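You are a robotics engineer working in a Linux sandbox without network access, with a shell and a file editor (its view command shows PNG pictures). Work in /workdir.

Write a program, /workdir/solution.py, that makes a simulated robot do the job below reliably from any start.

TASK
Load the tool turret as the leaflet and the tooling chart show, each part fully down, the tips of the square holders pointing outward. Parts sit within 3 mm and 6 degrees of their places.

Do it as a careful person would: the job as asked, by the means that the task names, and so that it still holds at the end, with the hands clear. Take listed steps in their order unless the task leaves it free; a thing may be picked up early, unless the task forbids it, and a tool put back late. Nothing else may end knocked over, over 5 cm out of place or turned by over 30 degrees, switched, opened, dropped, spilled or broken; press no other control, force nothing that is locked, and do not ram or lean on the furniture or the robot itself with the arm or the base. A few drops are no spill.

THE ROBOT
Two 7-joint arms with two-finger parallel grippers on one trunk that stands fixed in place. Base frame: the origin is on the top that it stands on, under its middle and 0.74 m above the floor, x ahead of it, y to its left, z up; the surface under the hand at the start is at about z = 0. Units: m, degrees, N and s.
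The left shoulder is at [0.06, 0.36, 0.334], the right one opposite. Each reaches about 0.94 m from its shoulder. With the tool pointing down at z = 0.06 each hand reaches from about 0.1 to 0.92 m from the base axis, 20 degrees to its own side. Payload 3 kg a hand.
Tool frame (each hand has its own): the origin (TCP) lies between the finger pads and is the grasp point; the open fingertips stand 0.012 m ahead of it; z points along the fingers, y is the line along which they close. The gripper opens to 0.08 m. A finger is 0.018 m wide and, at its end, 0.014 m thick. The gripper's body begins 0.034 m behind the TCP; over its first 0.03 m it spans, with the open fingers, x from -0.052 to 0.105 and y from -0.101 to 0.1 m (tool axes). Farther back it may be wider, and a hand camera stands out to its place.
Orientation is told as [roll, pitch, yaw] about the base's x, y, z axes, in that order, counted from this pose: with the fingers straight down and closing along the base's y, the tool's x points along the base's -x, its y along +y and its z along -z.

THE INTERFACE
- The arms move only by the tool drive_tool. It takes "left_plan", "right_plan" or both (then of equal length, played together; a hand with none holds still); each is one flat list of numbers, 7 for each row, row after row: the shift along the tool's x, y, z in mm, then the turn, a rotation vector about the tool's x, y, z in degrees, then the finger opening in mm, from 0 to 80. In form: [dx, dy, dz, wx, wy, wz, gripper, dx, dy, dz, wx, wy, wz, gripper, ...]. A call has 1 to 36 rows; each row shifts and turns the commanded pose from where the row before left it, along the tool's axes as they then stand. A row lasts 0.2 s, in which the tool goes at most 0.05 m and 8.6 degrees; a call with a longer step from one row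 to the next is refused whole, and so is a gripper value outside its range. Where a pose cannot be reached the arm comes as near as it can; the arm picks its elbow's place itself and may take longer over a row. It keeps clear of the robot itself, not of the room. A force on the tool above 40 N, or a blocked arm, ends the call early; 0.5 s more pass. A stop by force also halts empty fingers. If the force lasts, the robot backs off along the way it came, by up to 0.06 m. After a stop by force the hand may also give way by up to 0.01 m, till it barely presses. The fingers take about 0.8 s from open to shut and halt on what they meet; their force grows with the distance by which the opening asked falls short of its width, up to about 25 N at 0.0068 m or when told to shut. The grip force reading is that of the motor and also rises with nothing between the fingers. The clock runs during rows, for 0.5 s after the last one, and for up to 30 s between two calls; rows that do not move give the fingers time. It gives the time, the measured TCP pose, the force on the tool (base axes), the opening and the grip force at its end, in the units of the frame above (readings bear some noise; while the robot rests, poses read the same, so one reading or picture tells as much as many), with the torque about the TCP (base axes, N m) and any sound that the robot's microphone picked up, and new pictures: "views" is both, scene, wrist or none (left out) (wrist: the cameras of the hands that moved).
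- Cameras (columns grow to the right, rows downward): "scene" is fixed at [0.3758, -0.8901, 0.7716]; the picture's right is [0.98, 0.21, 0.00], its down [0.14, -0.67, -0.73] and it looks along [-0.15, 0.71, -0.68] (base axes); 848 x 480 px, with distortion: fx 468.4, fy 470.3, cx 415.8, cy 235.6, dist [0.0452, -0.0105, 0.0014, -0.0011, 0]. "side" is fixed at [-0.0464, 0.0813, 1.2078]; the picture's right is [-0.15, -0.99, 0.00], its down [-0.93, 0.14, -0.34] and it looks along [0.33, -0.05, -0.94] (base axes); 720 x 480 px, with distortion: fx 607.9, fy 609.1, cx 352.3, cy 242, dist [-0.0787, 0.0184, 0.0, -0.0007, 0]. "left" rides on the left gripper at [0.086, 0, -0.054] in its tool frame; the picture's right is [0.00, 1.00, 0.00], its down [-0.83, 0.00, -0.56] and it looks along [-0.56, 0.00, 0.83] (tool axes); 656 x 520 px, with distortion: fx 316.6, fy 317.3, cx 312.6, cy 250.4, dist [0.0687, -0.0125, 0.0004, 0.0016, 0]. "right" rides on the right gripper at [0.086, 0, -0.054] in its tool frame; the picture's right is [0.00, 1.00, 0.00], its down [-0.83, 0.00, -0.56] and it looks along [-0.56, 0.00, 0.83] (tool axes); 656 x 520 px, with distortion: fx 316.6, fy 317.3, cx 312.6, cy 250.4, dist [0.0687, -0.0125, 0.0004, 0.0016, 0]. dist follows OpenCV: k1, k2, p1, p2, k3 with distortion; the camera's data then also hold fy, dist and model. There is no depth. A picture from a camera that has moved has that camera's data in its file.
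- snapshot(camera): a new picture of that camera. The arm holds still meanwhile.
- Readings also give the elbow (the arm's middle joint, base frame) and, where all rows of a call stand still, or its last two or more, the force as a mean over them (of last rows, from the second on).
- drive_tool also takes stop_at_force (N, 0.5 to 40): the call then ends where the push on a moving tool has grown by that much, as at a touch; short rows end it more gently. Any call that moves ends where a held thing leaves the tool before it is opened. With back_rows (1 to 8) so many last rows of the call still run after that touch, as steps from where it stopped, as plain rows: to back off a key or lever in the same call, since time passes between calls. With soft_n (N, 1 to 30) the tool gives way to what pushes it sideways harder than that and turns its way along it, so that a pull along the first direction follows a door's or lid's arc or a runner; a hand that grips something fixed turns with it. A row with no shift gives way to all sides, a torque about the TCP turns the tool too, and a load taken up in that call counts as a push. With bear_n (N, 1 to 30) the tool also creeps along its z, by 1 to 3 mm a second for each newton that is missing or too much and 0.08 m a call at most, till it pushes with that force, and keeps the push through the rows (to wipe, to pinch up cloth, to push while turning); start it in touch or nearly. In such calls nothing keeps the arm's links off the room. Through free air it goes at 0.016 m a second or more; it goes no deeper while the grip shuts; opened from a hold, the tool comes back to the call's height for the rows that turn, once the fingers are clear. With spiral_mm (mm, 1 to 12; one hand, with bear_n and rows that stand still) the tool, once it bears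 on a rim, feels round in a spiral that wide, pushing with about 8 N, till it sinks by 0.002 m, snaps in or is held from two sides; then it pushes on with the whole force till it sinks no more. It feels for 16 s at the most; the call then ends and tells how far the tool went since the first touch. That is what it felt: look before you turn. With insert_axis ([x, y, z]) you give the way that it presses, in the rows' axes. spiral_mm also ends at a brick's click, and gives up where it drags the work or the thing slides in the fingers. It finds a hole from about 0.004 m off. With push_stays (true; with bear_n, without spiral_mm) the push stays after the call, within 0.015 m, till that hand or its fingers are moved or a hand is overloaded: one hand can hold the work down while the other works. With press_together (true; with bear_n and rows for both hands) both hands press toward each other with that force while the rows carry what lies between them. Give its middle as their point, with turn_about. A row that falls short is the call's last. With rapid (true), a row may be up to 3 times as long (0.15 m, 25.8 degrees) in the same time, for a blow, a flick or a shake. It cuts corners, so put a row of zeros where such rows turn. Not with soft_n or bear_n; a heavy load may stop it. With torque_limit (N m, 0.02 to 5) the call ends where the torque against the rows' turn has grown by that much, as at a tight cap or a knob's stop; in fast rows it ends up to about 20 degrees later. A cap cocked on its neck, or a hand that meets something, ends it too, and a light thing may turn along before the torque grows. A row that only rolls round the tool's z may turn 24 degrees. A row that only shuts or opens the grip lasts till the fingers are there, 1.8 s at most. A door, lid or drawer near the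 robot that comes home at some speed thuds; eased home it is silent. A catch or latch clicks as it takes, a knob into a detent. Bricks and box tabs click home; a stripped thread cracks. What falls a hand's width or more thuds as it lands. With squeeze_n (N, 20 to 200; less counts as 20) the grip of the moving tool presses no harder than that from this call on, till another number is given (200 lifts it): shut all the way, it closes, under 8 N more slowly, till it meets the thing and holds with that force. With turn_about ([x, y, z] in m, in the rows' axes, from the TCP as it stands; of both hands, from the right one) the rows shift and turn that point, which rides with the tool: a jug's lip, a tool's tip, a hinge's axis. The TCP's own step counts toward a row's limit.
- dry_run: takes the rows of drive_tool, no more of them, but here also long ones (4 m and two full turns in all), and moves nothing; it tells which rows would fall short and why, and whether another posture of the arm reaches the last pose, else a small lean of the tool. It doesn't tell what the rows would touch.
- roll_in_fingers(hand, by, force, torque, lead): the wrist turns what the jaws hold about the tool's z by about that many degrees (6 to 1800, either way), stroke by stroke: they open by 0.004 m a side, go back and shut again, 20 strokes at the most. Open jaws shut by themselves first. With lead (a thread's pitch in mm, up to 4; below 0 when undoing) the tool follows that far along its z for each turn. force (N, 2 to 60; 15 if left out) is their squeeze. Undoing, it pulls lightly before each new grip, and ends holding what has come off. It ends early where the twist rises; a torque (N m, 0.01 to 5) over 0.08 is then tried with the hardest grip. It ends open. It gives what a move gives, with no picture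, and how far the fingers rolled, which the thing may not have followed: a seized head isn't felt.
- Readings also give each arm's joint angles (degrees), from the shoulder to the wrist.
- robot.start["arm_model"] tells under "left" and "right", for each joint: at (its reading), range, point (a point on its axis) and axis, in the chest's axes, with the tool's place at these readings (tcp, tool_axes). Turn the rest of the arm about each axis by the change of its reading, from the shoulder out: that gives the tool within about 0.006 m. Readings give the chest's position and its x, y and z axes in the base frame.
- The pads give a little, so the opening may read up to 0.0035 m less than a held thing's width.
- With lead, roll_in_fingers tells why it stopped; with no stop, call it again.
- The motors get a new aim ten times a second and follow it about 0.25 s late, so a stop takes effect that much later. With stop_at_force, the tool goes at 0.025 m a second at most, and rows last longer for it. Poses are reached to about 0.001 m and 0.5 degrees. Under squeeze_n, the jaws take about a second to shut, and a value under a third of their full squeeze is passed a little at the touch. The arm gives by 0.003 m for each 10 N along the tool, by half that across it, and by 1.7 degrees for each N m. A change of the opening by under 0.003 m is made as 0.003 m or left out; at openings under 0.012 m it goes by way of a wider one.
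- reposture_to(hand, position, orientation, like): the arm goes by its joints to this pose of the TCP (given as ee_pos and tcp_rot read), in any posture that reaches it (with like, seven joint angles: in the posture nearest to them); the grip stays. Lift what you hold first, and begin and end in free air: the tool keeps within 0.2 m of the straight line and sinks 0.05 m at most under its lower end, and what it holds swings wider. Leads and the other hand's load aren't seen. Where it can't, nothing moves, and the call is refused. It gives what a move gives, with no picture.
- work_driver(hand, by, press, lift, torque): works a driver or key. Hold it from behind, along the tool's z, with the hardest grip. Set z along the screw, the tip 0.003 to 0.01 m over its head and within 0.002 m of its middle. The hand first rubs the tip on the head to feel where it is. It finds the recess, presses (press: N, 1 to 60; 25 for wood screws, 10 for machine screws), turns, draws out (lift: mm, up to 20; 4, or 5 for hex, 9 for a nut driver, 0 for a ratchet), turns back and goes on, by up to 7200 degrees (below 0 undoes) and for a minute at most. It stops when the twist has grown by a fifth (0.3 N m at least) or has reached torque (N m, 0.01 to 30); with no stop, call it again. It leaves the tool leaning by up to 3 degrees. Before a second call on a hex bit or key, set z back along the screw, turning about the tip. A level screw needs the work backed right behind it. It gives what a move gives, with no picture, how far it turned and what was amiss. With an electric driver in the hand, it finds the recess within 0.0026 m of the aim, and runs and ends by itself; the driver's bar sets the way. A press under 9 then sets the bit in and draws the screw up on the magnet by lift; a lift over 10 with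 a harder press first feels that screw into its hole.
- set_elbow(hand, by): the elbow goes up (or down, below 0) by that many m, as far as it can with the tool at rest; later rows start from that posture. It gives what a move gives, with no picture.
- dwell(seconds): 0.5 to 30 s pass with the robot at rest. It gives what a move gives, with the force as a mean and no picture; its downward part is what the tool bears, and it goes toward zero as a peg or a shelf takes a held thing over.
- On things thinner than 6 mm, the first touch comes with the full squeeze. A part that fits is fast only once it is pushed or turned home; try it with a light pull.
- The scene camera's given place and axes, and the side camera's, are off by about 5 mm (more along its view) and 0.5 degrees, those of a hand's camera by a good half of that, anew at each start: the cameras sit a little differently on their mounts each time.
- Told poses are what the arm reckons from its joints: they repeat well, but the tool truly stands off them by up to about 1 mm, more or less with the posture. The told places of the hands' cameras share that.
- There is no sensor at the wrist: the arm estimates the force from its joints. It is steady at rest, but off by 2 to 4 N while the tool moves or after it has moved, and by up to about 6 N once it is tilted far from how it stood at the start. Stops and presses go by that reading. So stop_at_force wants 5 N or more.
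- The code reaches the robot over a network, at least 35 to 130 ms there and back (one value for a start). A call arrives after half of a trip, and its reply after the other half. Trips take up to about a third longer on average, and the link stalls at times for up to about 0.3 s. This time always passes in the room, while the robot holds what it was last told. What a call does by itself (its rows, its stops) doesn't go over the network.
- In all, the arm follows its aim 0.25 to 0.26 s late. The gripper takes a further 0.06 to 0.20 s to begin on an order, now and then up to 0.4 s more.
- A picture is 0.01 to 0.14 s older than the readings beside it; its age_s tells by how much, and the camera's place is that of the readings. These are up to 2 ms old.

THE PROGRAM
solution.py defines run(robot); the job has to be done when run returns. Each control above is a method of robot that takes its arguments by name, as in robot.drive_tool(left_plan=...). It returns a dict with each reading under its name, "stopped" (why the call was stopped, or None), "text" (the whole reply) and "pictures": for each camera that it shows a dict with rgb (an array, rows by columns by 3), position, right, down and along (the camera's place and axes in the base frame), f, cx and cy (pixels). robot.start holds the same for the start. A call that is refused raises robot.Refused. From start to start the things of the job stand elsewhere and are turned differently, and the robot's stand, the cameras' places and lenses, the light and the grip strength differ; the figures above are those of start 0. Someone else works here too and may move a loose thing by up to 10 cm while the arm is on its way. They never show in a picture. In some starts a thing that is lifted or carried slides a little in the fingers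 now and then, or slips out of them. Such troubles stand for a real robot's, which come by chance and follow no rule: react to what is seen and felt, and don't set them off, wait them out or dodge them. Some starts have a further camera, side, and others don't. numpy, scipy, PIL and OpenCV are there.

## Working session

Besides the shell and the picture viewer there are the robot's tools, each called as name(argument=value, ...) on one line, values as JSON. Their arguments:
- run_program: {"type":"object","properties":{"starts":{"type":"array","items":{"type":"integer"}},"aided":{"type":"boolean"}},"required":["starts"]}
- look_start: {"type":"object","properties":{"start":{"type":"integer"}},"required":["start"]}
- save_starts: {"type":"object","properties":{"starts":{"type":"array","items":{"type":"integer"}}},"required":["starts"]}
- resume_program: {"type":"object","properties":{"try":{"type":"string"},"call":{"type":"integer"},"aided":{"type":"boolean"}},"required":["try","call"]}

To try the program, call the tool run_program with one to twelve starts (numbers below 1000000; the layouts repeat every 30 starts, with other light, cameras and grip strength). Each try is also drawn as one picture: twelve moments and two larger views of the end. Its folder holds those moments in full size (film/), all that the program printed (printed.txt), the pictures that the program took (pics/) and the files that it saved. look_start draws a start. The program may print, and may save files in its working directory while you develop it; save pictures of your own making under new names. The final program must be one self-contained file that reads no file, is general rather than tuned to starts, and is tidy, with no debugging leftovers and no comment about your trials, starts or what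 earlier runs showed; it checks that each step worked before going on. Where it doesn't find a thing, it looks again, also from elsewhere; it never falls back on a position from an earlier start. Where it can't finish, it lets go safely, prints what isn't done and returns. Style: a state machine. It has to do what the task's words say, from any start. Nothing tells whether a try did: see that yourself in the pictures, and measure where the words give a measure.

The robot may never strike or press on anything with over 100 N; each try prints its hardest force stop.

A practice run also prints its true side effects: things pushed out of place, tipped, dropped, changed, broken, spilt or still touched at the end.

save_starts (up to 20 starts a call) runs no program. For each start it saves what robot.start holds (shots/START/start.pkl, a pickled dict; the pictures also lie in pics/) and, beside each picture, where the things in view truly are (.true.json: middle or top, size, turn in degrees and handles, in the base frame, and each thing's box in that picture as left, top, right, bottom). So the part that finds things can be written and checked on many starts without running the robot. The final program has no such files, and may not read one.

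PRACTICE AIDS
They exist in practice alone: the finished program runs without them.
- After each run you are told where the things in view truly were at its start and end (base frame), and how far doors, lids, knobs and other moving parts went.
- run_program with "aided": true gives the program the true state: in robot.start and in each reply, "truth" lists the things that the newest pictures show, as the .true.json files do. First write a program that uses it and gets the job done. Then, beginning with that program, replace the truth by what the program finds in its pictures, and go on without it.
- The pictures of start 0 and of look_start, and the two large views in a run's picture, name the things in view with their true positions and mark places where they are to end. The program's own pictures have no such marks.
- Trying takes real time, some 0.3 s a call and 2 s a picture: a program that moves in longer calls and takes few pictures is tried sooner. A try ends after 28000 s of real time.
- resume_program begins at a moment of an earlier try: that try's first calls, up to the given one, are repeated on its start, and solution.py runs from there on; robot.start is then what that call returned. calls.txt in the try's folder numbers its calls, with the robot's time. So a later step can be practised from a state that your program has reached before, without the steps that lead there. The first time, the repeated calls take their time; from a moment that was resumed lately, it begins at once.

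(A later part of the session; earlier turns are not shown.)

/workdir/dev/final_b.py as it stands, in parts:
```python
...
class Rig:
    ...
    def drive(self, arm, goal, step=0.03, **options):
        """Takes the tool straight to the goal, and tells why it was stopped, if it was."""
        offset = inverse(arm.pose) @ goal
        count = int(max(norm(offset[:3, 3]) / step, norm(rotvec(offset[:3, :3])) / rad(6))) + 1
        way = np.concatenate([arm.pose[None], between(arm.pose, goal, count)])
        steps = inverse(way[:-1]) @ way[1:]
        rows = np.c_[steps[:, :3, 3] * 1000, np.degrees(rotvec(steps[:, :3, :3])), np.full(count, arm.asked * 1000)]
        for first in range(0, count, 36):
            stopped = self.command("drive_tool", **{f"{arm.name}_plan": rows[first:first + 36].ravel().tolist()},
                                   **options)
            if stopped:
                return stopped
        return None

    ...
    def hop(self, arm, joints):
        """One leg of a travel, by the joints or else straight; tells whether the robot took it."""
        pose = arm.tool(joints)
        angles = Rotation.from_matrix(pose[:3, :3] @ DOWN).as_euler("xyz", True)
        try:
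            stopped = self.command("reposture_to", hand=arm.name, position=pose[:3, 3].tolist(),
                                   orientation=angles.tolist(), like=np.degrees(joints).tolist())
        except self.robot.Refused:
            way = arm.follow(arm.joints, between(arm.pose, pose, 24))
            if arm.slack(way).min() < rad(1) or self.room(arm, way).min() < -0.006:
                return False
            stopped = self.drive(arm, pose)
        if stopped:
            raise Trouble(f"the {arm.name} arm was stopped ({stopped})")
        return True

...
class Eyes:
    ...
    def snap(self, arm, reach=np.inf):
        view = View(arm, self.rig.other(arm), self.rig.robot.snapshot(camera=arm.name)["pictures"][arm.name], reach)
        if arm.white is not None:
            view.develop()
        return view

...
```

View /workdir/view/a.png

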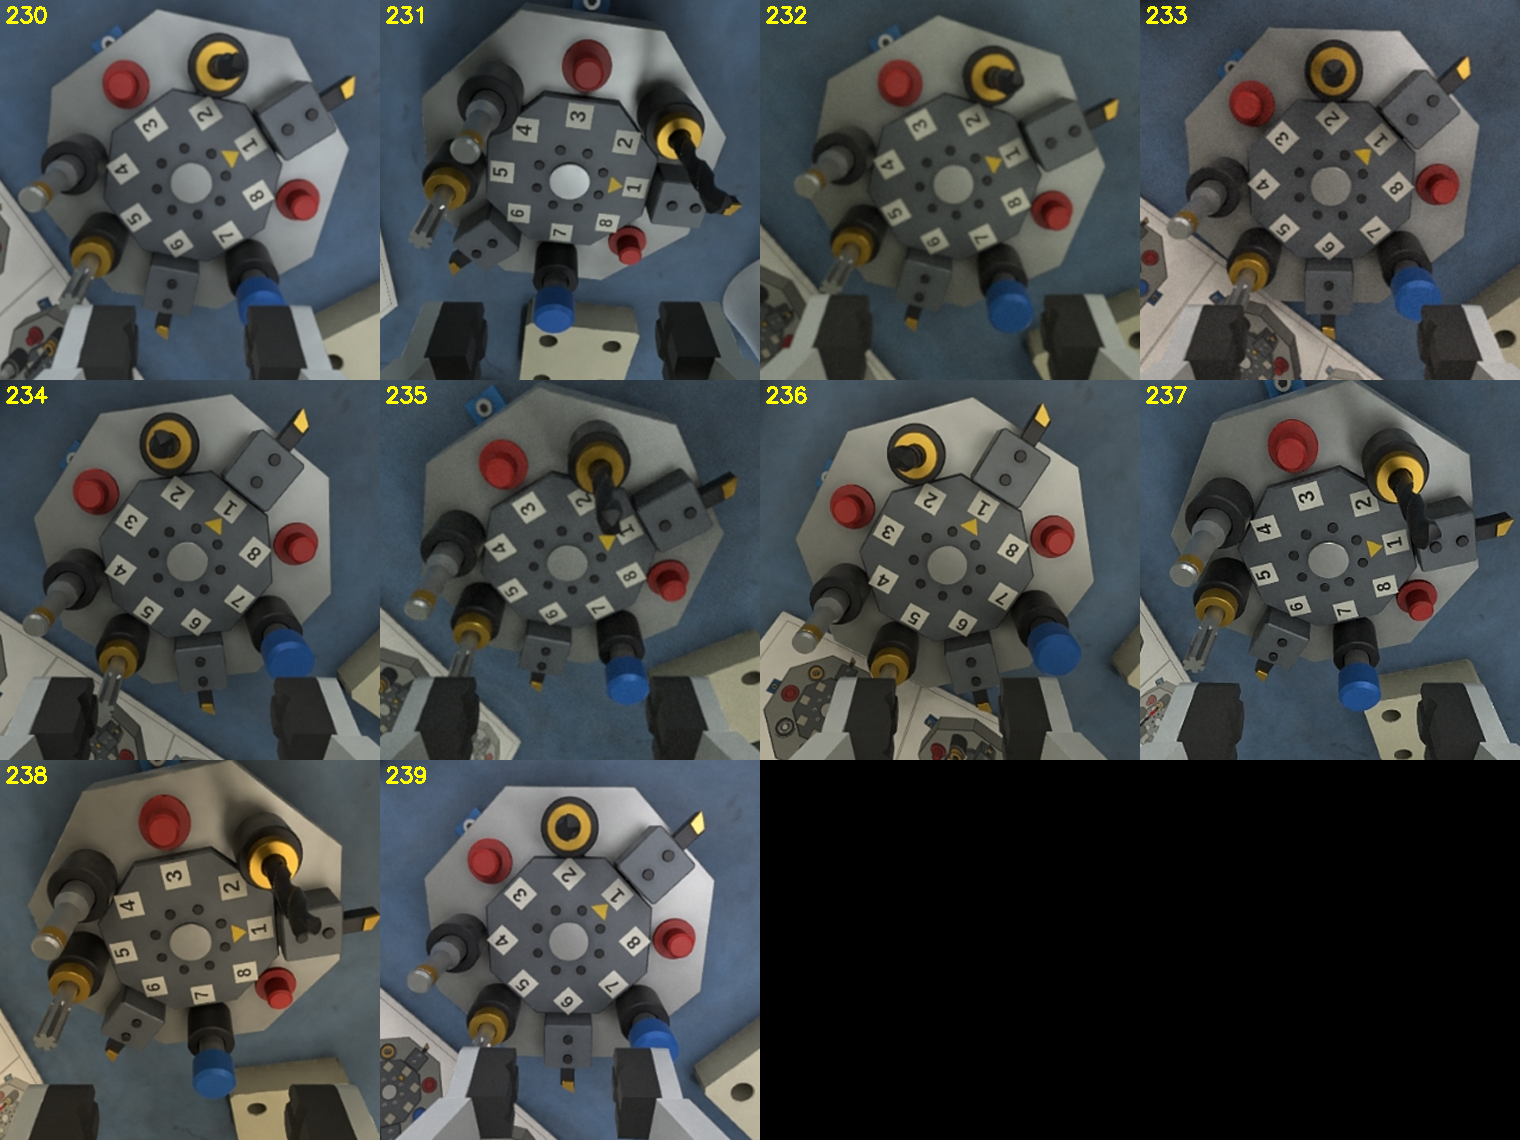

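run_program(starts=[240,241,242,243,244,245,246,247,248,249])

```text
start 240: the program ran to its end; ended at 690 s after 429 calls; force stops 0; side effects: none; picture: runs/033_start240/film.png
truly, at the start (base frame, m): round tool holder middle [0.475, 0.374, 0.034], turned 93.0 degrees; round tool holder middle [0.187, 0.09, 0.034], turned -27.0 degrees; round tool holder middle [0.339, -0.485, 0.034], turned -4.0 degrees; round tool holder middle [0.463, -0.156, 0.034], turned -68.0 degrees; square tool holder middle [0.155, 0.21, 0.033], turned -62.0 degrees; square tool holder middle [0.295, -0.329, 0.033], turned -10.0 degrees; blanking stopper middle [0.386, 0.254, 0.022], turned 129.0 degrees; blanking stopper middle [0.122, -0.16, 0.022], turned -76.0 degrees; reducing sleeve middle [0.419, 0.177, 0.019], turned 107.0 degrees; reducing sleeve middle [0.067, -0.235, 0.019], turned -113.0 degrees; twist drill middle [0.278, 0.426, 0.062], turned -74.0 degrees; reamer middle [0.315, -0.4, 0.049], turned -90.0 degrees; boring bar middle [0.331, 0.441, 0.05], turned -74.0 degrees; stock stop middle [0.217, -0.474, 0.034], turned 35.0 degrees; leaflet middle [0.609, 0.12, 0.133], turned -84.0 degrees; tool stand middle [0.278, 0.426, 0.016], turned -74.0 degrees
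truly, at the end (base frame, m): round tool holder middle [0.28, -0.061, 0.058], turned -8.0 degrees; round tool holder middle [0.34, 0.086, 0.058], turned -95.0 degrees; round tool holder middle [0.426, 0.0, 0.058], turned 42.0 degrees; round tool holder middle [0.401, -0.061, 0.058], turned -18.0 degrees; square tool holder middle [0.41, 0.069, 0.057], turned 45.0 degrees; square tool holder middle [0.242, 0.0, 0.057], turned -180.0 degrees; blanking stopper middle [0.34, -0.086, 0.058], turned 37.0 degrees; blanking stopper middle [0.279, 0.061, 0.058], turned -147.0 degrees; reducing sleeve middle [0.28, -0.061, 0.085], turned 138.0 degrees; reducing sleeve middle [0.425, 0.0, 0.085], turned -160.0 degrees; twist drill middle [0.28, -0.061, 0.122], turned -38.0 degrees; reamer middle [0.425, 0.0, 0.109], turned -100.0 degrees; boring bar middle [0.401, -0.061, 0.11], turned -89.0 degrees; stock stop middle [0.34, 0.086, 0.098], turned 138.0 degrees
The turret is loaded.

start 241: the program ran to its end; ended at 774 s after 467 calls; force stops 0; side effects: none; picture: runs/033_start241/film.png
truly, at the start (base frame, m): round tool holder middle [0.438, 0.209, 0.034], turned -131.0 degrees; round tool holder middle [0.189, 0.139, 0.034], turned 34.0 degrees; round tool holder middle [0.273, -0.136, 0.034], turned 54.0 degrees; round tool holder middle [0.474, -0.103, 0.034], turned -155.0 degrees; square tool holder middle [0.192, 0.262, 0.033], turned -68.0 degrees; square tool holder middle [0.132, -0.05, 0.033], turned -26.0 degrees; blanking stopper middle [0.343, 0.49, 0.022], turned -117.0 degrees; blanking stopper middle [0.163, 0.026, 0.022], turned 116.0 degrees; reducing sleeve middle [0.272, 0.174, 0.019], turned -74.0 degrees;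 reducing sleeve middle [0.109, -0.181, 0.019], turned -173.0 degrees; twist drill middle [0.281, 0.407, 0.062], turned -92.0 degrees; reamer middle [0.302, -0.412, 0.049], turned -92.0 degrees; boring bar middle [0.336, 0.405, 0.05], turned -92.0 degrees; stock stop middle [0.478, -0.17, 0.034], turned 8.0 degrees; leaflet middle [0.637, 0.026, 0.133], turned -84.0 degrees; tool stand middle [0.281, 0.407, 0.016], turned -92.0 degrees
truly, at the end (base frame, m): round tool holder middle [0.34, 0.086, 0.058], turned 9.0 degrees; round tool holder middle [0.28, -0.061, 0.058], turned 100.0 degrees; round tool holder middle [0.401, -0.061, 0.058], turned 126.0 degrees; round tool holder middle [0.426, 0.0, 0.058], turned -157.0 degrees; square tool holder middle [0.241, 0.0, 0.057], turned -180.0 degrees; square tool holder middle [0.409, 0.069, 0.057], turned 45.0 degrees; blanking stopper middle [0.279, 0.061, 0.058], turned 166.0 degrees; blanking stopper middle [0.34, -0.086, 0.058], turned -165.0 degrees; reducing sleeve middle [0.28, -0.061, 0.085], turned -172.0 degrees; reducing sleeve middle [0.425, 0.0, 0.085], turned -125.0 degrees; twist drill middle [0.28, -0.06, 0.122], turned 7.0 degrees; reamer middle [0.425, 0.0, 0.109], turned -72.0 degrees; boring bar middle [0.401, -0.061, 0.11], turned -46.0 degrees; stock stop middle [0.34, 0.086, 0.098], turned 36.0 degrees
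grip: a round holder is not where it was
lift: the round holder slipped out
The turret is loaded.

start 242: the program ran to its end; ended at 733 s after 385 calls; force stops 0; side effects: turret square on the floor; picture: runs/033_start242/film.png
truly, at the start (base frame, m): round tool holder middle [0.467, 0.169, 0.034], turned -80.0 degrees; round tool holder middle [0.225, -0.036, 0.034], turned -98.0 degrees; round tool holder middle [0.241, -0.349, 0.034], turned -98.0 degrees; round tool holder middle [0.437, -0.378, 0.034], turned 69.0 degrees; square tool holder middle [0.182, -0.21, 0.033], turned -7.0 degrees; square tool holder middle [0.129, -0.489, 0.033], turned 80.0 degrees; blanking stopper middle [0.431, 0.101, 0.022], turned -39.0 degrees; blanking stopper middle [0.41, -0.45, 0.022], turned -103.0 degrees; reducing sleeve middle [0.408, 0.16, 0.019], turned 163.0 degrees; reducing sleeve middle [0.169, -0.583, 0.019], turned 143.0 degrees; twist drill middle [0.273, 0.207, 0.062], turned -92.0 degrees; reamer middle [0.318, -0.622, 0.049], turned -102.0 degrees; boring bar middle [0.328, 0.205, 0.05], turned -92.0 degrees; stock stop middle [0.33, -0.368, 0.034], turned 111.0 degrees; leaflet middle [0.595, -0.124, 0.133], turned -90.0 degrees; tooling chart middle [0.632, -0.599, 0.133], turned -90.0 degrees
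truly, at the end (base frame, m): round tool holder middle [0.467, 0.169, 0.034], turned -80.0 degrees; round tool holder middle [0.225, -0.036, 0.034], turned -98.0 degrees; round tool holder middle [0.241, -0.349, 0.034], turned -98.0 degrees; round tool holder middle [0.437, -0.378, 0.034], turned 69.0 degrees; square tool holder middle [0.465, 0.646, -0.72], turned 96.0 degrees; square tool holder middle [0.242, -0.2, 0.057], turned 180.0 degrees; blanking stopper middle [0.34, -0.286, 0.058], turned 11.0 degrees; blanking stopper middle [0.279, -0.139, 0.058], turned -66.0 degrees; reducing sleeve middle [0.408, 0.16, 0.019], turned 163.0 degrees; reducing sleeve middle [0.169, -0.583, 0.019], turned 143.0 degrees; twist drill middle [0.273, 0.207, 0.062], turned -92.0 degrees; reamer middle [0.318, -0.622, 0.049], turned -102.0 degrees; boring bar middle [0.328, 0.205, 0.05], turned -92.0 degrees; stock stop middle [0.33, -0.368, 0.034], turned 111.0 degrees; tool stand middle [0.318, -0.622, 0.016], turned -102.0 degrees
carry: the left arm was stopped (stopped (left hand): the held thing left the tool; the commanded pose is now the measured one)
lower: the square holder stops 6 mm short
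Not done: square holder in station 6, round holder in station 2, round holder in station 4, round holder in station 5, round holder in station 7, sleeve in station 2, sleeve in station 5, stock stop in station 7, boring bar in station 4, reamer in station 5, twist drill in station 2

start 243: the program ran to its end; ended at 1269 s after 668 calls; force stops 0; side effects: none; picture: runs/033_start243/film.png
truly, at the start (base frame, m): round tool holder middle [0.111, 0.163, 0.034], turned 104.0 degrees; round tool holder middle [0.163, 0.063, 0.034], turned -106.0 degrees; round tool holder middle [0.13, -0.452, 0.034], turned 92.0 degrees; round tool holder middle [0.457, -0.545, 0.034], turned 59.0 degrees; square tool holder middle [0.542, 0.189, 0.033], turned -134.0 degrees; square tool holder middle [0.174, -0.168, 0.033], turned 155.0 degrees; blanking stopper middle [0.206, 0.072, 0.022], turned -26.0 degrees; blanking stopper middle [0.421, -0.413, 0.022], turned 102.0 degrees; reducing sleeve middle [0.454, 0.198, 0.019], turned -85.0 degrees; reducing sleeve middle [0.407, -0.252, 0.019], turned 110.0 degrees; twist drill middle [0.368, 0.321, 0.062], turned -94.0 degrees; reamer middle [0.334, -0.51, 0.049], turned -90.0 degrees; boring bar middle [0.423, 0.317, 0.05], turned -94.0 degrees; stock stop middle [0.166, -0.27, 0.014], turned -48.0 degrees; tooling chart middle [0.628, -0.552, 0.133], turned -78.0 degrees; leaflet middle [0.622, -0.08, 0.133], turned -93.0 degrees
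truly, at the end (base frame, m): round tool holder middle [0.279, -0.16, 0.058], turned -175.0 degrees; round tool holder middle [0.401, -0.161, 0.058], turned 178.0 degrees; round tool holder middle [0.426, -0.1, 0.058], turned -128.0 degrees; round tool holder middle [0.34, -0.014, 0.058], turned 82.0 degrees; square tool holder middle [0.242, -0.1, 0.057], turned -180.0 degrees; square tool holder middle [0.41, -0.031, 0.057], turned 45.0 degrees; blanking stopper middle [0.279, -0.039, 0.058], turned 96.0 degrees; blanking stopper middle [0.34, -0.186, 0.058], turned 145.0 degrees; reducing sleeve middle [0.425, -0.1, 0.085], turned -115.0 degrees; reducing sleeve middle [0.28, -0.16, 0.085], turned 159.0 degrees; twist drill middle [0.28, -0.16, 0.122], turned -73.0 degrees; reamer middle [0.425, -0.1, 0.109], turned -57.0 degrees; boring bar middle [0.4, -0.161, 0.11], turned -75.0 degrees; stock stop middle [0.34, -0.014, 0.098], turned -11.0 degrees
lower: the red stopper stops 11 mm short
grip: a round holder is not where it was
lower: the round holder stops 30 mm short
lower: the round holder stops 30 mm short
The turret is loaded.

start 244: the program ran to its end; ended at 1244 s after 406 calls; force stops 0; side effects: none; picture: runs/033_start244/film.png
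truly, at the start (base frame, m): round tool holder middle [0.194, 0.14, 0.034], turned -76.0 degrees; round tool holder middle [0.556, 0.282, 0.034], turned -115.0 degrees; round tool holder middle [0.12, -0.217, 0.034], turned 74.0 degrees; round tool holder middle [0.205, -0.066, 0.034], turned -19.0 degrees; square tool holder middle [0.242, 0.47, 0.033], turned -67.0 degrees; square tool holder middle [0.13, -0.072, 0.033], turned 173.0 degrees; blanking stopper middle [0.438, 0.391, 0.022], turned 75.0 degrees; blanking stopper middle [0.288, -0.492, 0.022], turned 87.0 degrees; reducing sleeve middle [0.213, 0.382, 0.02], turned -18.0 degrees; reducing sleeve middle [0.388, -0.483, 0.019], turned 135.0 degrees; twist drill middle [0.307, 0.391, 0.062], turned -90.0 degrees; reamer middle [0.326, -0.398, 0.049], turned -89.0 degrees; boring bar middle [0.362, 0.39, 0.05], turned -90.0 degrees; stock stop middle [0.237, -0.129, 0.034], turned -174.0 degrees; leaflet middle [0.625, 0.003, 0.133], turned -91.0 degrees; tool stand middle [0.307, 0.391, 0.016], turned -90.0 degrees
truly, at the end (base frame, m): round tool holder middle [0.426, 0.0, 0.058], turned -164.0 degrees; round tool holder middle [0.401, -0.06, 0.058], turned -128.0 degrees; round tool holder middle [0.279, -0.061, 0.058], turned 71.0 degrees; round tool holder middle [0.34, 0.086, 0.058], turned 72.0 degrees; square tool holder middle [0.241, 0.0, 0.057], turned -180.0 degrees; square tool holder middle [0.409, 0.069, 0.057], turned 46.0 degrees; blanking stopper middle [0.34, -0.085, 0.058], turned -59.0 degrees; blanking stopper middle [0.279, 0.061, 0.058], turned -108.0 degrees; reducing sleeve middle [0.213, 0.382, 0.02], turned -18.0 degrees; reducing sleeve middle [0.279, -0.06, 0.085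], turned 167.0 degrees; twist drill middle [0.307, 0.391, 0.062], turned -90.0 degrees; reamer middle [0.326, -0.398, 0.049], turned -89.0 degrees; boring bar middle [0.362, 0.39, 0.05], turned -90.0 degrees; stock stop middle [0.237, -0.129, 0.034], turned -174.0 degrees; tool stand middle [0.307, 0.391, 0.016], turned -90.0 degrees; holder stand middle [0.295, 0.275, 0.019], turned -90.0 degrees
grip: a square holder is not where it was
carry: there is no place for the sleeve
carry: there is no place for the sleeve
carry: there is no place for the sleeve
carry: there is no place for the sleeve
carry: there is no place for the sleeve
carry: there is no place for the sleeve
carry: there is no place for the sleeve
carry: there is no place for the sleeve
carry: there is no place for the sleeve
carry: there is no place for the sleeve
carry: there is no place for the sleeve
carry: there is no place for the sleeve
carry: there is no place for the sleeve
carry: there is no place for the sleeve
carry: there is no place for the sleeve
carry: there is no place for the sleeve
carry: there is no place for the sleeve
carry: there is no place for the sleeve
carry: there is no place for the sleeve
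carry: there is no place for the sleeve
carry: there is no place for the sleeve
carry: there is no place for the sleeve
carry: there is no place for the sleeve
carry: there is no place for the sleeve
carry: there is no place for the sleeve
carry: there is no place for the sleeve
carry: there is no place for the sleeve
carry: there is no place for the sleeve
carry: there is no place for the sleeve
Not done: sleeve in station 5, stock stop in station 7, boring bar in station 4, reamer in station 5, twist drill in station 2

start 245: the program ran to its end; ended at 836 s after 461 calls; force stops 0; side effects: none; picture: runs/033_start245/film.png
truly, at the start (base frame, m): round tool holder middle [0.135, 0.598, 0.034], turned -51.0 degrees; round tool holder middle [0.129, 0.045, 0.034], turned 176.0 degrees; round tool holder middle [0.395, -0.178, 0.034], turned -53.0 degrees; round tool holder middle [0.432, -0.072, 0.034], turned -13.0 degrees; square tool holder middle [0.105, 0.177, 0.033], turned -69.0 degrees; square tool holder middle [0.193, -0.035, 0.033], turned -81.0 degrees; blanking stopper middle [0.3, 0.26, 0.022], turned -90.0 degrees; blanking stopper middle [0.132, -0.199, 0.022], turned -148.0 degrees; reducing sleeve middle [0.399, 0.472, 0.019], turned -3.0 degrees; reducing sleeve middle [0.116, -0.064, 0.019], turned 85.0 degrees; twist drill middle [0.264, 0.5, 0.062], turned -102.0 degrees; reamer middle [0.37, -0.317, 0.049], turned -107.0 degrees; boring bar middle [0.318, 0.488, 0.05], turned -102.0 degrees; stock stop middle [0.08, -0.134, 0.034], turned -49.0 degrees; tool stand middle [0.264, 0.5, 0.016], turned -102.0 degrees; leaflet middle [0.59, 0.209, 0.133], turned -97.0 degrees
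truly, at the end (base frame, m): round tool holder middle [0.376, 0.1, 0.058], turned -128.0 degrees; round tool holder middle [0.29, 0.186, 0.058], turned 57.0 degrees; round tool holder middle [0.35, 0.039, 0.058], turned 43.0 degrees; round tool holder middle [0.229, 0.039, 0.058], turned 19.0 degrees; square tool holder middle [0.191, 0.1, 0.057], turned -180.0 degrees; square tool holder middle [0.359, 0.169, 0.057], turned 45.0 degrees; blanking stopper middle [0.29, 0.014, 0.058], turned 94.0 degrees; blanking stopper middle [0.229, 0.161, 0.058], turned 146.0 degrees; reducing sleeve middle [0.23, 0.039, 0.085], turned -79.0 degrees; reducing sleeve middle [0.376, 0.101, 0.085], turned 40.0 degrees; twist drill middle [0.23, 0.039, 0.122], turned 167.0 degrees; reamer middle [0.376, 0.101, 0.109], turned 121.0 degrees; boring bar middle [0.35, 0.039, 0.11], turned -117.0 degrees; stock stop middle [0.29, 0.186, 0.098], turned -30.0 degrees
carry: the right arm was stopped (stopped (right hand): the held thing left the tool; the commanded pose is now the measured one)
The turret is loaded.

start 246: the program ran to its end; ended at 661 s after 413 calls; force stops 0; side effects: none; picture: runs/033_start246/film.png
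truly, at the start (base frame, m): round tool holder middle [0.2, 0.269, 0.034], turned 20.0 degrees; round tool holder middle [0.453, 0.464, 0.034], turned 83.0 degrees; round tool holder middle [0.452, -0.014, 0.034], turned -118.0 degrees; round tool holder middle [0.107, 0.187, 0.034], turned -156.0 degrees; square tool holder middle [0.075, 0.103, 0.033], turned 58.0 degrees; blanking stopper middle [0.452, 0.314, 0.022], turned -162.0 degrees; blanking stopper middle [0.438, -0.119, 0.022], turned 135.0 degrees; reducing sleeve middle [0.469, 0.581, 0.019], turned 29.0 degrees; reducing sleeve middle [0.191, -0.051, 0.019], turned -145.0 degrees; twist drill middle [0.313, 0.63, 0.062], turned -87.0 degrees; reamer middle [0.319, -0.19, 0.049], turned -90.0 degrees; boring bar middle [0.368, 0.633, 0.05], turned -87.0 degrees; stock stop middle [0.328, -0.283, 0.034], turned 57.0 degrees; tool stand middle [0.313, 0.63, 0.016], turned -87.0 degrees; holder stand middle [0.295, 0.475, 0.019], turned -90.0 degrees; tooling chart middle [0.61, -0.147, 0.133], turned -94.0 degrees
truly, at the end (base frame, m): round tool holder middle [0.34, 0.286, 0.058], turned -20.0 degrees; round tool holder middle [0.28, 0.139, 0.058], turned 13.0 degrees; round tool holder middle [0.401, 0.139, 0.058], turned -17.0 degrees; round tool holder middle [0.426, 0.2, 0.058], turned -105.0 degrees; square tool holder middle [0.409, 0.269, 0.057], turned 45.0 degrees; square tool holder middle [0.242, 0.2, 0.057], turned 180.0 degrees; blanking stopper middle [0.279, 0.261, 0.058], turned -42.0 degrees; blanking stopper middle [0.34, 0.114, 0.058], turned -167.0 degrees; reducing sleeve middle [0.426, 0.201, 0.085], turned -93.0 degrees; reducing sleeve middle [0.28, 0.139, 0.085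], turned 155.0 degrees; twist drill middle [0.28, 0.139, 0.122], turned 169.0 degrees; reamer middle [0.426, 0.201, 0.109], turned -84.0 degrees; boring bar middle [0.4, 0.139, 0.11], turned -135.0 degrees; stock stop middle [0.34, 0.286, 0.098], turned -93.0 degrees; tool stand middle [0.313, 0.63, 0.016], turned -87.0 degrees
lift: the twist drill slipped out
The turret is loaded.

start 247: the program ran to its end; ended at 1205 s after 669 calls; force stops 0; side effects: none; picture: runs/033_start247/film.png
truly, at the start (base frame, m): round tool holder middle [0.38, 0.157, 0.034], turned 105.0 degrees; round tool holder middle [0.171, 0.248, 0.034], turned 0.0 degrees; round tool holder middle [0.476, -0.304, 0.034], turned 25.0 degrees; round tool holder middle [0.196, -0.149, 0.034], turned -144.0 degrees; square tool holder middle [0.277, 0.142, 0.033], turned -25.0 degrees; square tool holder middle [0.184, -0.248, 0.033], turned 31.0 degrees; blanking stopper middle [0.163, 0.054, 0.022], turned 173.0 degrees; blanking stopper middle [0.432, -0.276, 0.016], turned 122.0 degrees; reducing sleeve middle [0.502, 0.196, 0.019], turned -45.0 degrees; reducing sleeve middle [0.21, -0.03, 0.019], turned 37.0 degrees; twist drill middle [0.279, 0.405, 0.062], turned -84.0 degrees; reamer middle [0.4, -0.428, 0.049], turned -62.0 degrees; boring bar middle [0.334, 0.411, 0.05], turned -84.0 degrees; stock stop middle [0.205, -0.341, 0.034], turned 105.0 degrees; leaflet middle [0.657, 0.01, 0.133], turned -87.0 degrees; holder stand middle [0.295, 0.275, 0.019], turned -90.0 degrees
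truly, at the end (base frame, m): round tool holder middle [0.426, 0.0, 0.058], turned -146.0 degrees; round tool holder middle [0.34, 0.086, 0.058], turned -154.0 degrees; round tool holder middle [0.279, -0.061, 0.058], turned 69.0 degrees; round tool holder middle [0.401, -0.061, 0.058], turned -92.0 degrees; square tool holder middle [0.409, 0.069, 0.057], turned 45.0 degrees; square tool holder middle [0.241, 0.0, 0.057], turned 180.0 degrees; blanking stopper middle [0.34, -0.086, 0.058], turned -82.0 degrees; blanking stopper middle [0.279, 0.061, 0.058], turned 78.0 degrees; reducing sleeve middle [0.426, 0.0, 0.085], turned -99.0 degrees; reducing sleeve middle [0.279, -0.061, 0.085], turned -26.0 degrees; twist drill middle [0.279, -0.061, 0.122], turned 27.0 degrees; reamer middle [0.426, 0.0, 0.109], turned 2.0 degrees; boring bar middle [0.4, -0.061, 0.11], turned -54.0 degrees; stock stop middle [0.34, 0.086, 0.098], turned 55.0 degrees
lift: the square holder slipped out
lower: the red stopper may have swung in the fingers
lower: the red stopper stops 20 mm short
carry: the right arm was stopped (stopped (right hand): the held thing left the tool; the commanded pose is now the measured one)
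lift: the round holder slipped out
approach: a round holder is not where it was
carry: the left arm was stopped (stopped (left hand): the held thing left the tool; the commanded pose is now the measured one)
The turret is loaded.

start 248: the program ran to its end; ended at 620 s after 378 calls; force stops 0; side effects: none; picture: runs/033_start248/film.png
truly, at the start (base frame, m): round tool holder middle [0.113, 0.144, 0.034], turned -175.0 degrees; round tool holder middle [0.194, -0.088, 0.034], turned 104.0 degrees; round tool holder middle [0.409, -0.174, 0.034], turned -77.0 degrees; round tool holder middle [0.175, -0.181, 0.034], turned 35.0 degrees; square tool holder middle [0.433, 0.139, 0.033], turned 162.0 degrees; square tool holder middle [0.26, -0.129, 0.033], turned -69.0 degrees; blanking stopper middle [0.207, 0.144, 0.022], turned 36.0 degrees; blanking stopper middle [0.315, -0.473, 0.022], turned -159.0 degrees; reducing sleeve middle [0.492, 0.418, 0.019], turned 31.0 degrees; reducing sleeve middle [0.482, -0.328, 0.019], turned -50.0 degrees; twist drill middle [0.356, 0.418, 0.062], turned -94.0 degrees; reamer middle [0.344, -0.403, 0.049], turned -92.0 degrees; boring bar middle [0.411, 0.415, 0.05], turned -94.0 degrees; stock stop middle [0.472, -0.511, 0.034], turned -140.0 degrees; tool stand middle [0.356, 0.418, 0.016], turned -94.0 degrees; leaflet middle [0.628, 0.028, 0.133], turned -98.0 degrees
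truly, at the end (base frame, m): round tool holder middle [0.279, -0.06, 0.058], turned -122.0 degrees; round tool holder middle [0.426, 0.0, 0.058], turned 58.0 degrees; round tool holder middle [0.401, -0.06, 0.058], turned -87.0 degrees; round tool holder middle [0.34, 0.086, 0.058], turned 124.0 degrees; square tool holder middle [0.242, 0.0, 0.057], turned 180.0 degrees; square tool holder middle [0.409, 0.07, 0.057], turned 45.0 degrees; blanking stopper middle [0.279, 0.061, 0.058], turned 40.0 degrees; blanking stopper middle [0.34, -0.086, 0.058], turned -9.0 degrees; reducing sleeve middle [0.279, -0.06, 0.085], turned -59.0 degrees; reducing sleeve middle [0.426, 0.0, 0.085], turned -11.0 degrees; twist drill middle [0.28, -0.06, 0.122], turned -78.0 degrees; reamer middle [0.426, -0.001, 0.109], turned -111.0 degrees; boring bar middle [0.401, -0.06, 0.11], turned -94.0 degrees; stock stop middle [0.34, 0.086, 0.098], turned -69.0 degrees
The turret is loaded.

start 249: the program ran to its end; ended at 797 s after 493 calls; force stops 0; side effects: none; picture: runs/033_start249/film.png
truly, at the start (base frame, m): round tool holder middle [0.228, 0.18, 0.034], turned -80.0 degrees; round tool holder middle [0.104, 0.187, 0.034], turned -173.0 degrees; round tool holder middle [0.396, -0.16, 0.034], turned -21.0 degrees; round tool holder middle [0.441, -0.236, 0.034], turned 25.0 degrees; square tool holder middle [0.426, 0.234, 0.033], turned -52.0 degrees; square tool holder middle [0.125, -0.123, 0.033], turned -131.0 degrees; blanking stopper middle [0.21, 0.066, 0.022], turned -24.0 degrees; blanking stopper middle [0.467, -0.117, 0.022], turned 41.0 degrees; reducing sleeve middle [0.194, 0.386, 0.019], turned -42.0 degrees; reducing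 sleeve middle [0.486, -0.359, 0.019], turned -10.0 degrees; twist drill middle [0.409, 0.422, 0.062], turned -121.0 degrees; reamer middle [0.32, -0.403, 0.049], turned -75.0 degrees; boring bar middle [0.457, 0.394, 0.05], turned -121.0 degrees; stock stop middle [0.224, -0.156, 0.034], turned -29.0 degrees; tooling chart middle [0.639, -0.345, 0.133], turned -90.0 degrees; leaflet middle [0.617, 0.102, 0.133], turned -86.0 degrees
truly, at the end (base frame, m): round tool holder middle [0.34, 0.086, 0.058], turned -101.0 degrees; round tool holder middle [0.279, -0.061, 0.058], turned -83.0 degrees; round tool holder middle [0.401, -0.061, 0.058], turned -43.0 degrees; round tool holder middle [0.426, 0.0, 0.058], turned 120.0 degrees; square tool holder middle [0.242, 0.0, 0.057], turned 180.0 degrees; square tool holder middle [0.41, 0.07, 0.057], turned 45.0 degrees; blanking stopper middle [0.34, -0.086, 0.058], turned -56.0 degrees; blanking stopper middle [0.28, 0.061, 0.058], turned 165.0 degrees; reducing sleeve middle [0.426, 0.001, 0.085], turned 15.0 degrees; reducing sleeve middle [0.28, -0.061, 0.085], turned 10.0 degrees; twist drill middle [0.28, -0.061, 0.122], turned -107.0 degrees; reamer middle [0.426, 0.001, 0.109], turned -78.0 degrees; boring bar middle [0.401, -0.06, 0.11], turned -153.0 degrees; stock stop middle [0.34, 0.085, 0.098], turned 24.0 degrees
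lift: the square holder slipped out
The turret is loaded.
```

```bash
cd /workdir/runs; awk '{print $1,$2,$4}' 033_start244/calls.txt | sed -n '335,406p' | tr '\n' ';'; echo; ls 033_start244/pics | tail -40 | tr '\n' ' '; echo; awk '{print $1,$2,$4}' 033_start242/calls.txt | sed -n '50,240p' | sed 's/reposture_to/r/;s/drive_tool/d/;s/snapshot/S/' | tr '\n' ';'; cat ../dev/spot.py
```

```text
335 614.8 drive_tool;336 614.8 snapshot;337 616.7 drive_tool;338 617.5 drive_tool;339 617.5 snapshot;340 648.3 drive_tool;341 648.4 snapshot;342 679.1 drive_tool;343 679.2 snapshot;344 710.0 drive_tool;345 710.1 snapshot;346 740.9 drive_tool;347 740.9 snapshot;348 770.9 drive_tool;349 771.0 snapshot;350 801.7 drive_tool;351 801.8 snapshot;352 828.2 drive_tool;353 828.3 snapshot;354 853.2 drive_tool;355 853.3 snapshot;356 876.6 drive_tool;357 876.7 snapshot;358 897.0 drive_tool;359 897.0 snapshot;360 919.4 drive_tool;361 919.4 snapshot;362 942.7 drive_tool;363 942.8 snapshot;364 960.7 drive_tool;365 960.8 snapshot;366 980.3 drive_tool;367 980.4 snapshot;368 1009.5 drive_tool;369 1009.6 snapshot;370 1026.7 drive_tool;371 1026.7 snapshot;372 1049.1 drive_tool;373 1049.2 snapshot;374 1067.0 drive_tool;375 1067.0 snapshot;376 1083.3 drive_tool;377 1083.3 snapshot;378 1100.8 drive_tool;379 1100.8 snapshot;380 1114.4 drive_tool;381 1114.5 snapshot;382 1127.4 drive_tool;383 1127.5 snapshot;384 1143.6 drive_tool;385 1143.7 snapshot;386 1159.6 drive_tool;387 1159.7 snapshot;388 1176.4 drive_tool;389 1176.4 snapshot;390 1192.1 drive_tool;391 1192.2 snapshot;392 1209.0 drive_tool;393 1209.1 snapshot;394 1225.5 drive_tool;395 1225.5 snapshot;396 1241.2 drive_tool;397 1242.2 drive_tool;398 1243.2 drive_tool;399 1244.0 drive_tool;
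410_left.json 410_left.png 412_left.json 412_left.png 414_left.json 414_left.png 417_left.json 417_left.png 419_left.json 419_left.png 421_left.json 421_left.png 424_left.json 424_left.png 426_left.json 426_left.png 428_left.json 428_left.png 431_left.json 431_left.png 433_left.json 433_left.png 435_left.json 435_left.png 437_left.json 437_left.png 440_left.json 440_left.png 442_left.json 442_left.png 444_left.json 444_left.png 446_left.json 446_left.png 449_left.json 449_left.png 451_left.json 451_left.png 453_left.json 453_left.png 
50 92.1 S;51 95.7 r;52 95.9 S;53 98.2 r;54 98.3 S;55 118.7 d;56 120.0 r;57 120.1 S;58 121.1 d;59 124.8 d;60 124.9 S;61 126.8 d;62 128.4 d;63 128.5 S;64 131.6 r;65 133.8 r;66 135.0 r;67 135.0 S;68 137.8 d;69 144.6 d;70 146.5 d;71 148.1 d;72 148.1 S;73 152.5 d;74 153.8 r;75 153.9 S;76 154.9 d;77 158.7 d;78 158.8 S;79 160.2 d;80 162.0 d;81 162.1 S;82 164.7 r;83 167.7 r;84 167.8 S;85 170.6 r;86 170.7 S;87 173.6 r;88 173.7 S;89 177.2 r;90 177.3 S;91 179.2 r;92 179.3 S;93 181.8 r;94 181.9 S;95 184.8 r;96 184.9 S;97 187.2 r;98 187.3 S;99 190.4 r;100 190.5 S;101 192.4 r;102 192.5 S;103 195.5 r;104 195.6 S;105 198.3 r;106 200.3 r;107 202.4 r;108 202.4 S;109 204.8 r;110 204.9 S;111 207.2 r;112 207.3 S;113 209.3 r;114 209.4 S;115 211.3 r;116 211.4 S;117 214.0 r;118 214.0 S;119 216.8 r;120 216.9 S;121 219.6 r;122 219.7 S;123 246.3 r;124 248.5 r;125 248.6 S;126 251.5 r;127 251.6 S;128 253.9 r;129 254.0 S;130 260.1 r;131 260.2 S;132 262.0 r;133 262.1 S;134 265.5 r;135 265.6 S;136 273.1 r;137 275.6 r;138 275.7 S;139 277.5 r;140 277.6 S;141 279.8 r;142 281.9 r;143 282.0 S;144 291.1 r;145 293.9 r;146 295.3 d;147 298.2 r;148 300.3 r;149 300.4 S;150 301.3 d;151 305.1 d;152 305.2 S;153 307.4 d;154 309.0 d;155 309.1 S;156 312.2 r;157 312.3 S;158 313.3 d;159 315.9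 d;160 315.9 S;161 316.9 d;162 318.9 d;163 320.2 d;164 323.6 d;165 324.6 d;166 324.7 S;167 326.6 d;168 328.4 d;169 328.4 S;170 336.9 r;171 339.2 r;172 341.6 r;173 343.9 r;174 345.6 r;175 346.8 d;176 349.4 r;177 349.4 S;178 351.1 d;179 354.9 d;180 355.0 S;181 356.2 d;182 358.0 d;183 358.1 S;184 360.4 r;185 361.3 r;186 361.4 S;187 362.4 d;188 364.9 d;189 365.0 S;190 366.0 d;191 369.5 d;192 370.5 d;193 372.1 d;194 372.2 S;195 376.8 d;196 379.7 r;197 381.3 r;198 382.8 r;199 384.4 r;200 387.2 d;201 389.1 r;202 391.5 r;203 393.6 r;204 395.1 r;205 397.6 d;206 399.9 r;207 402.4 r;208 404.6 r;209 406.1 r;210 408.5 d;211 410.6 r;212 413.0 r;213 415.3 r;214 416.7 r;215 419.5 d;216 421.7 r;217 424.2 r;218 426.4 r;219 428.0 r;220 430.7 d;221 433.4 r;222 435.9 r;223 438.0 r;224 439.5 r;225 442.2 d;226 445.2 r;227 447.7 r;228 449.9 r;229 451.5 r;230 454.2 d;231 458.5 d;232 460.3 r;233 460.4 S;234 461.4 d;235 465.6 d;236 465.7 S;237 467.1 d;238 468.9 d;239 468.9 S;240 470.9 r;"""crops of a place in a run's hand pictures: spot.py RUN x y z [from to]"""
import sys,glob,json,cv2,numpy as np
d=glob.glob('/workdir/runs/'+sys.argv[1])[0];P=np.array(list(map(float,sys.argv[2:5])));lo,hi=map(int,sys.argv[5:7]) if len(sys.argv)>5 else (0,9999)
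ims=[]
for f in sorted(glob.glob(d+'/pics/*.json')):
    n=int(f.split('/')[-1][:3])
    if not lo<=n<=hi or not('left' in f or 'right' in f): continue
    j=json.load(open(f))
    if 'position' not in j: continue
    v=P-j['position'];z=v@j['along']
    if z<0.05: continue
    u,w=j['cx']+j['f']*(v@j['right'])/z,j['cy']+j['f']*(v@j['down'])/z
    if not(20<u<636 and 20<w<500): continue
    im=cv2.imread(f[:-5]+'.png');r=int(j['f']*0.07/z);im=cv2.copyMakeBorder(im,r,r,r,r,0)
    c=cv2.resize(im[int(w):int(w)+2*r,int(u):int(u)+2*r],(220,220),interpolation=cv2.INTER_CUBIC)
    cv2.putText(c,f'{n} {np.linalg.norm(v):.2f}',(3,16),0,0.5,(0,255,255),1);ims.append(c)
ims=ims[:30]
while len(ims)%6: ims.append(ims[0]*0)
cv2.imwrite('/workdir/view/a.png',np.vstack([np.hstack(ims[i:i+6]) for i in range(0,len(ims),6)]))
```

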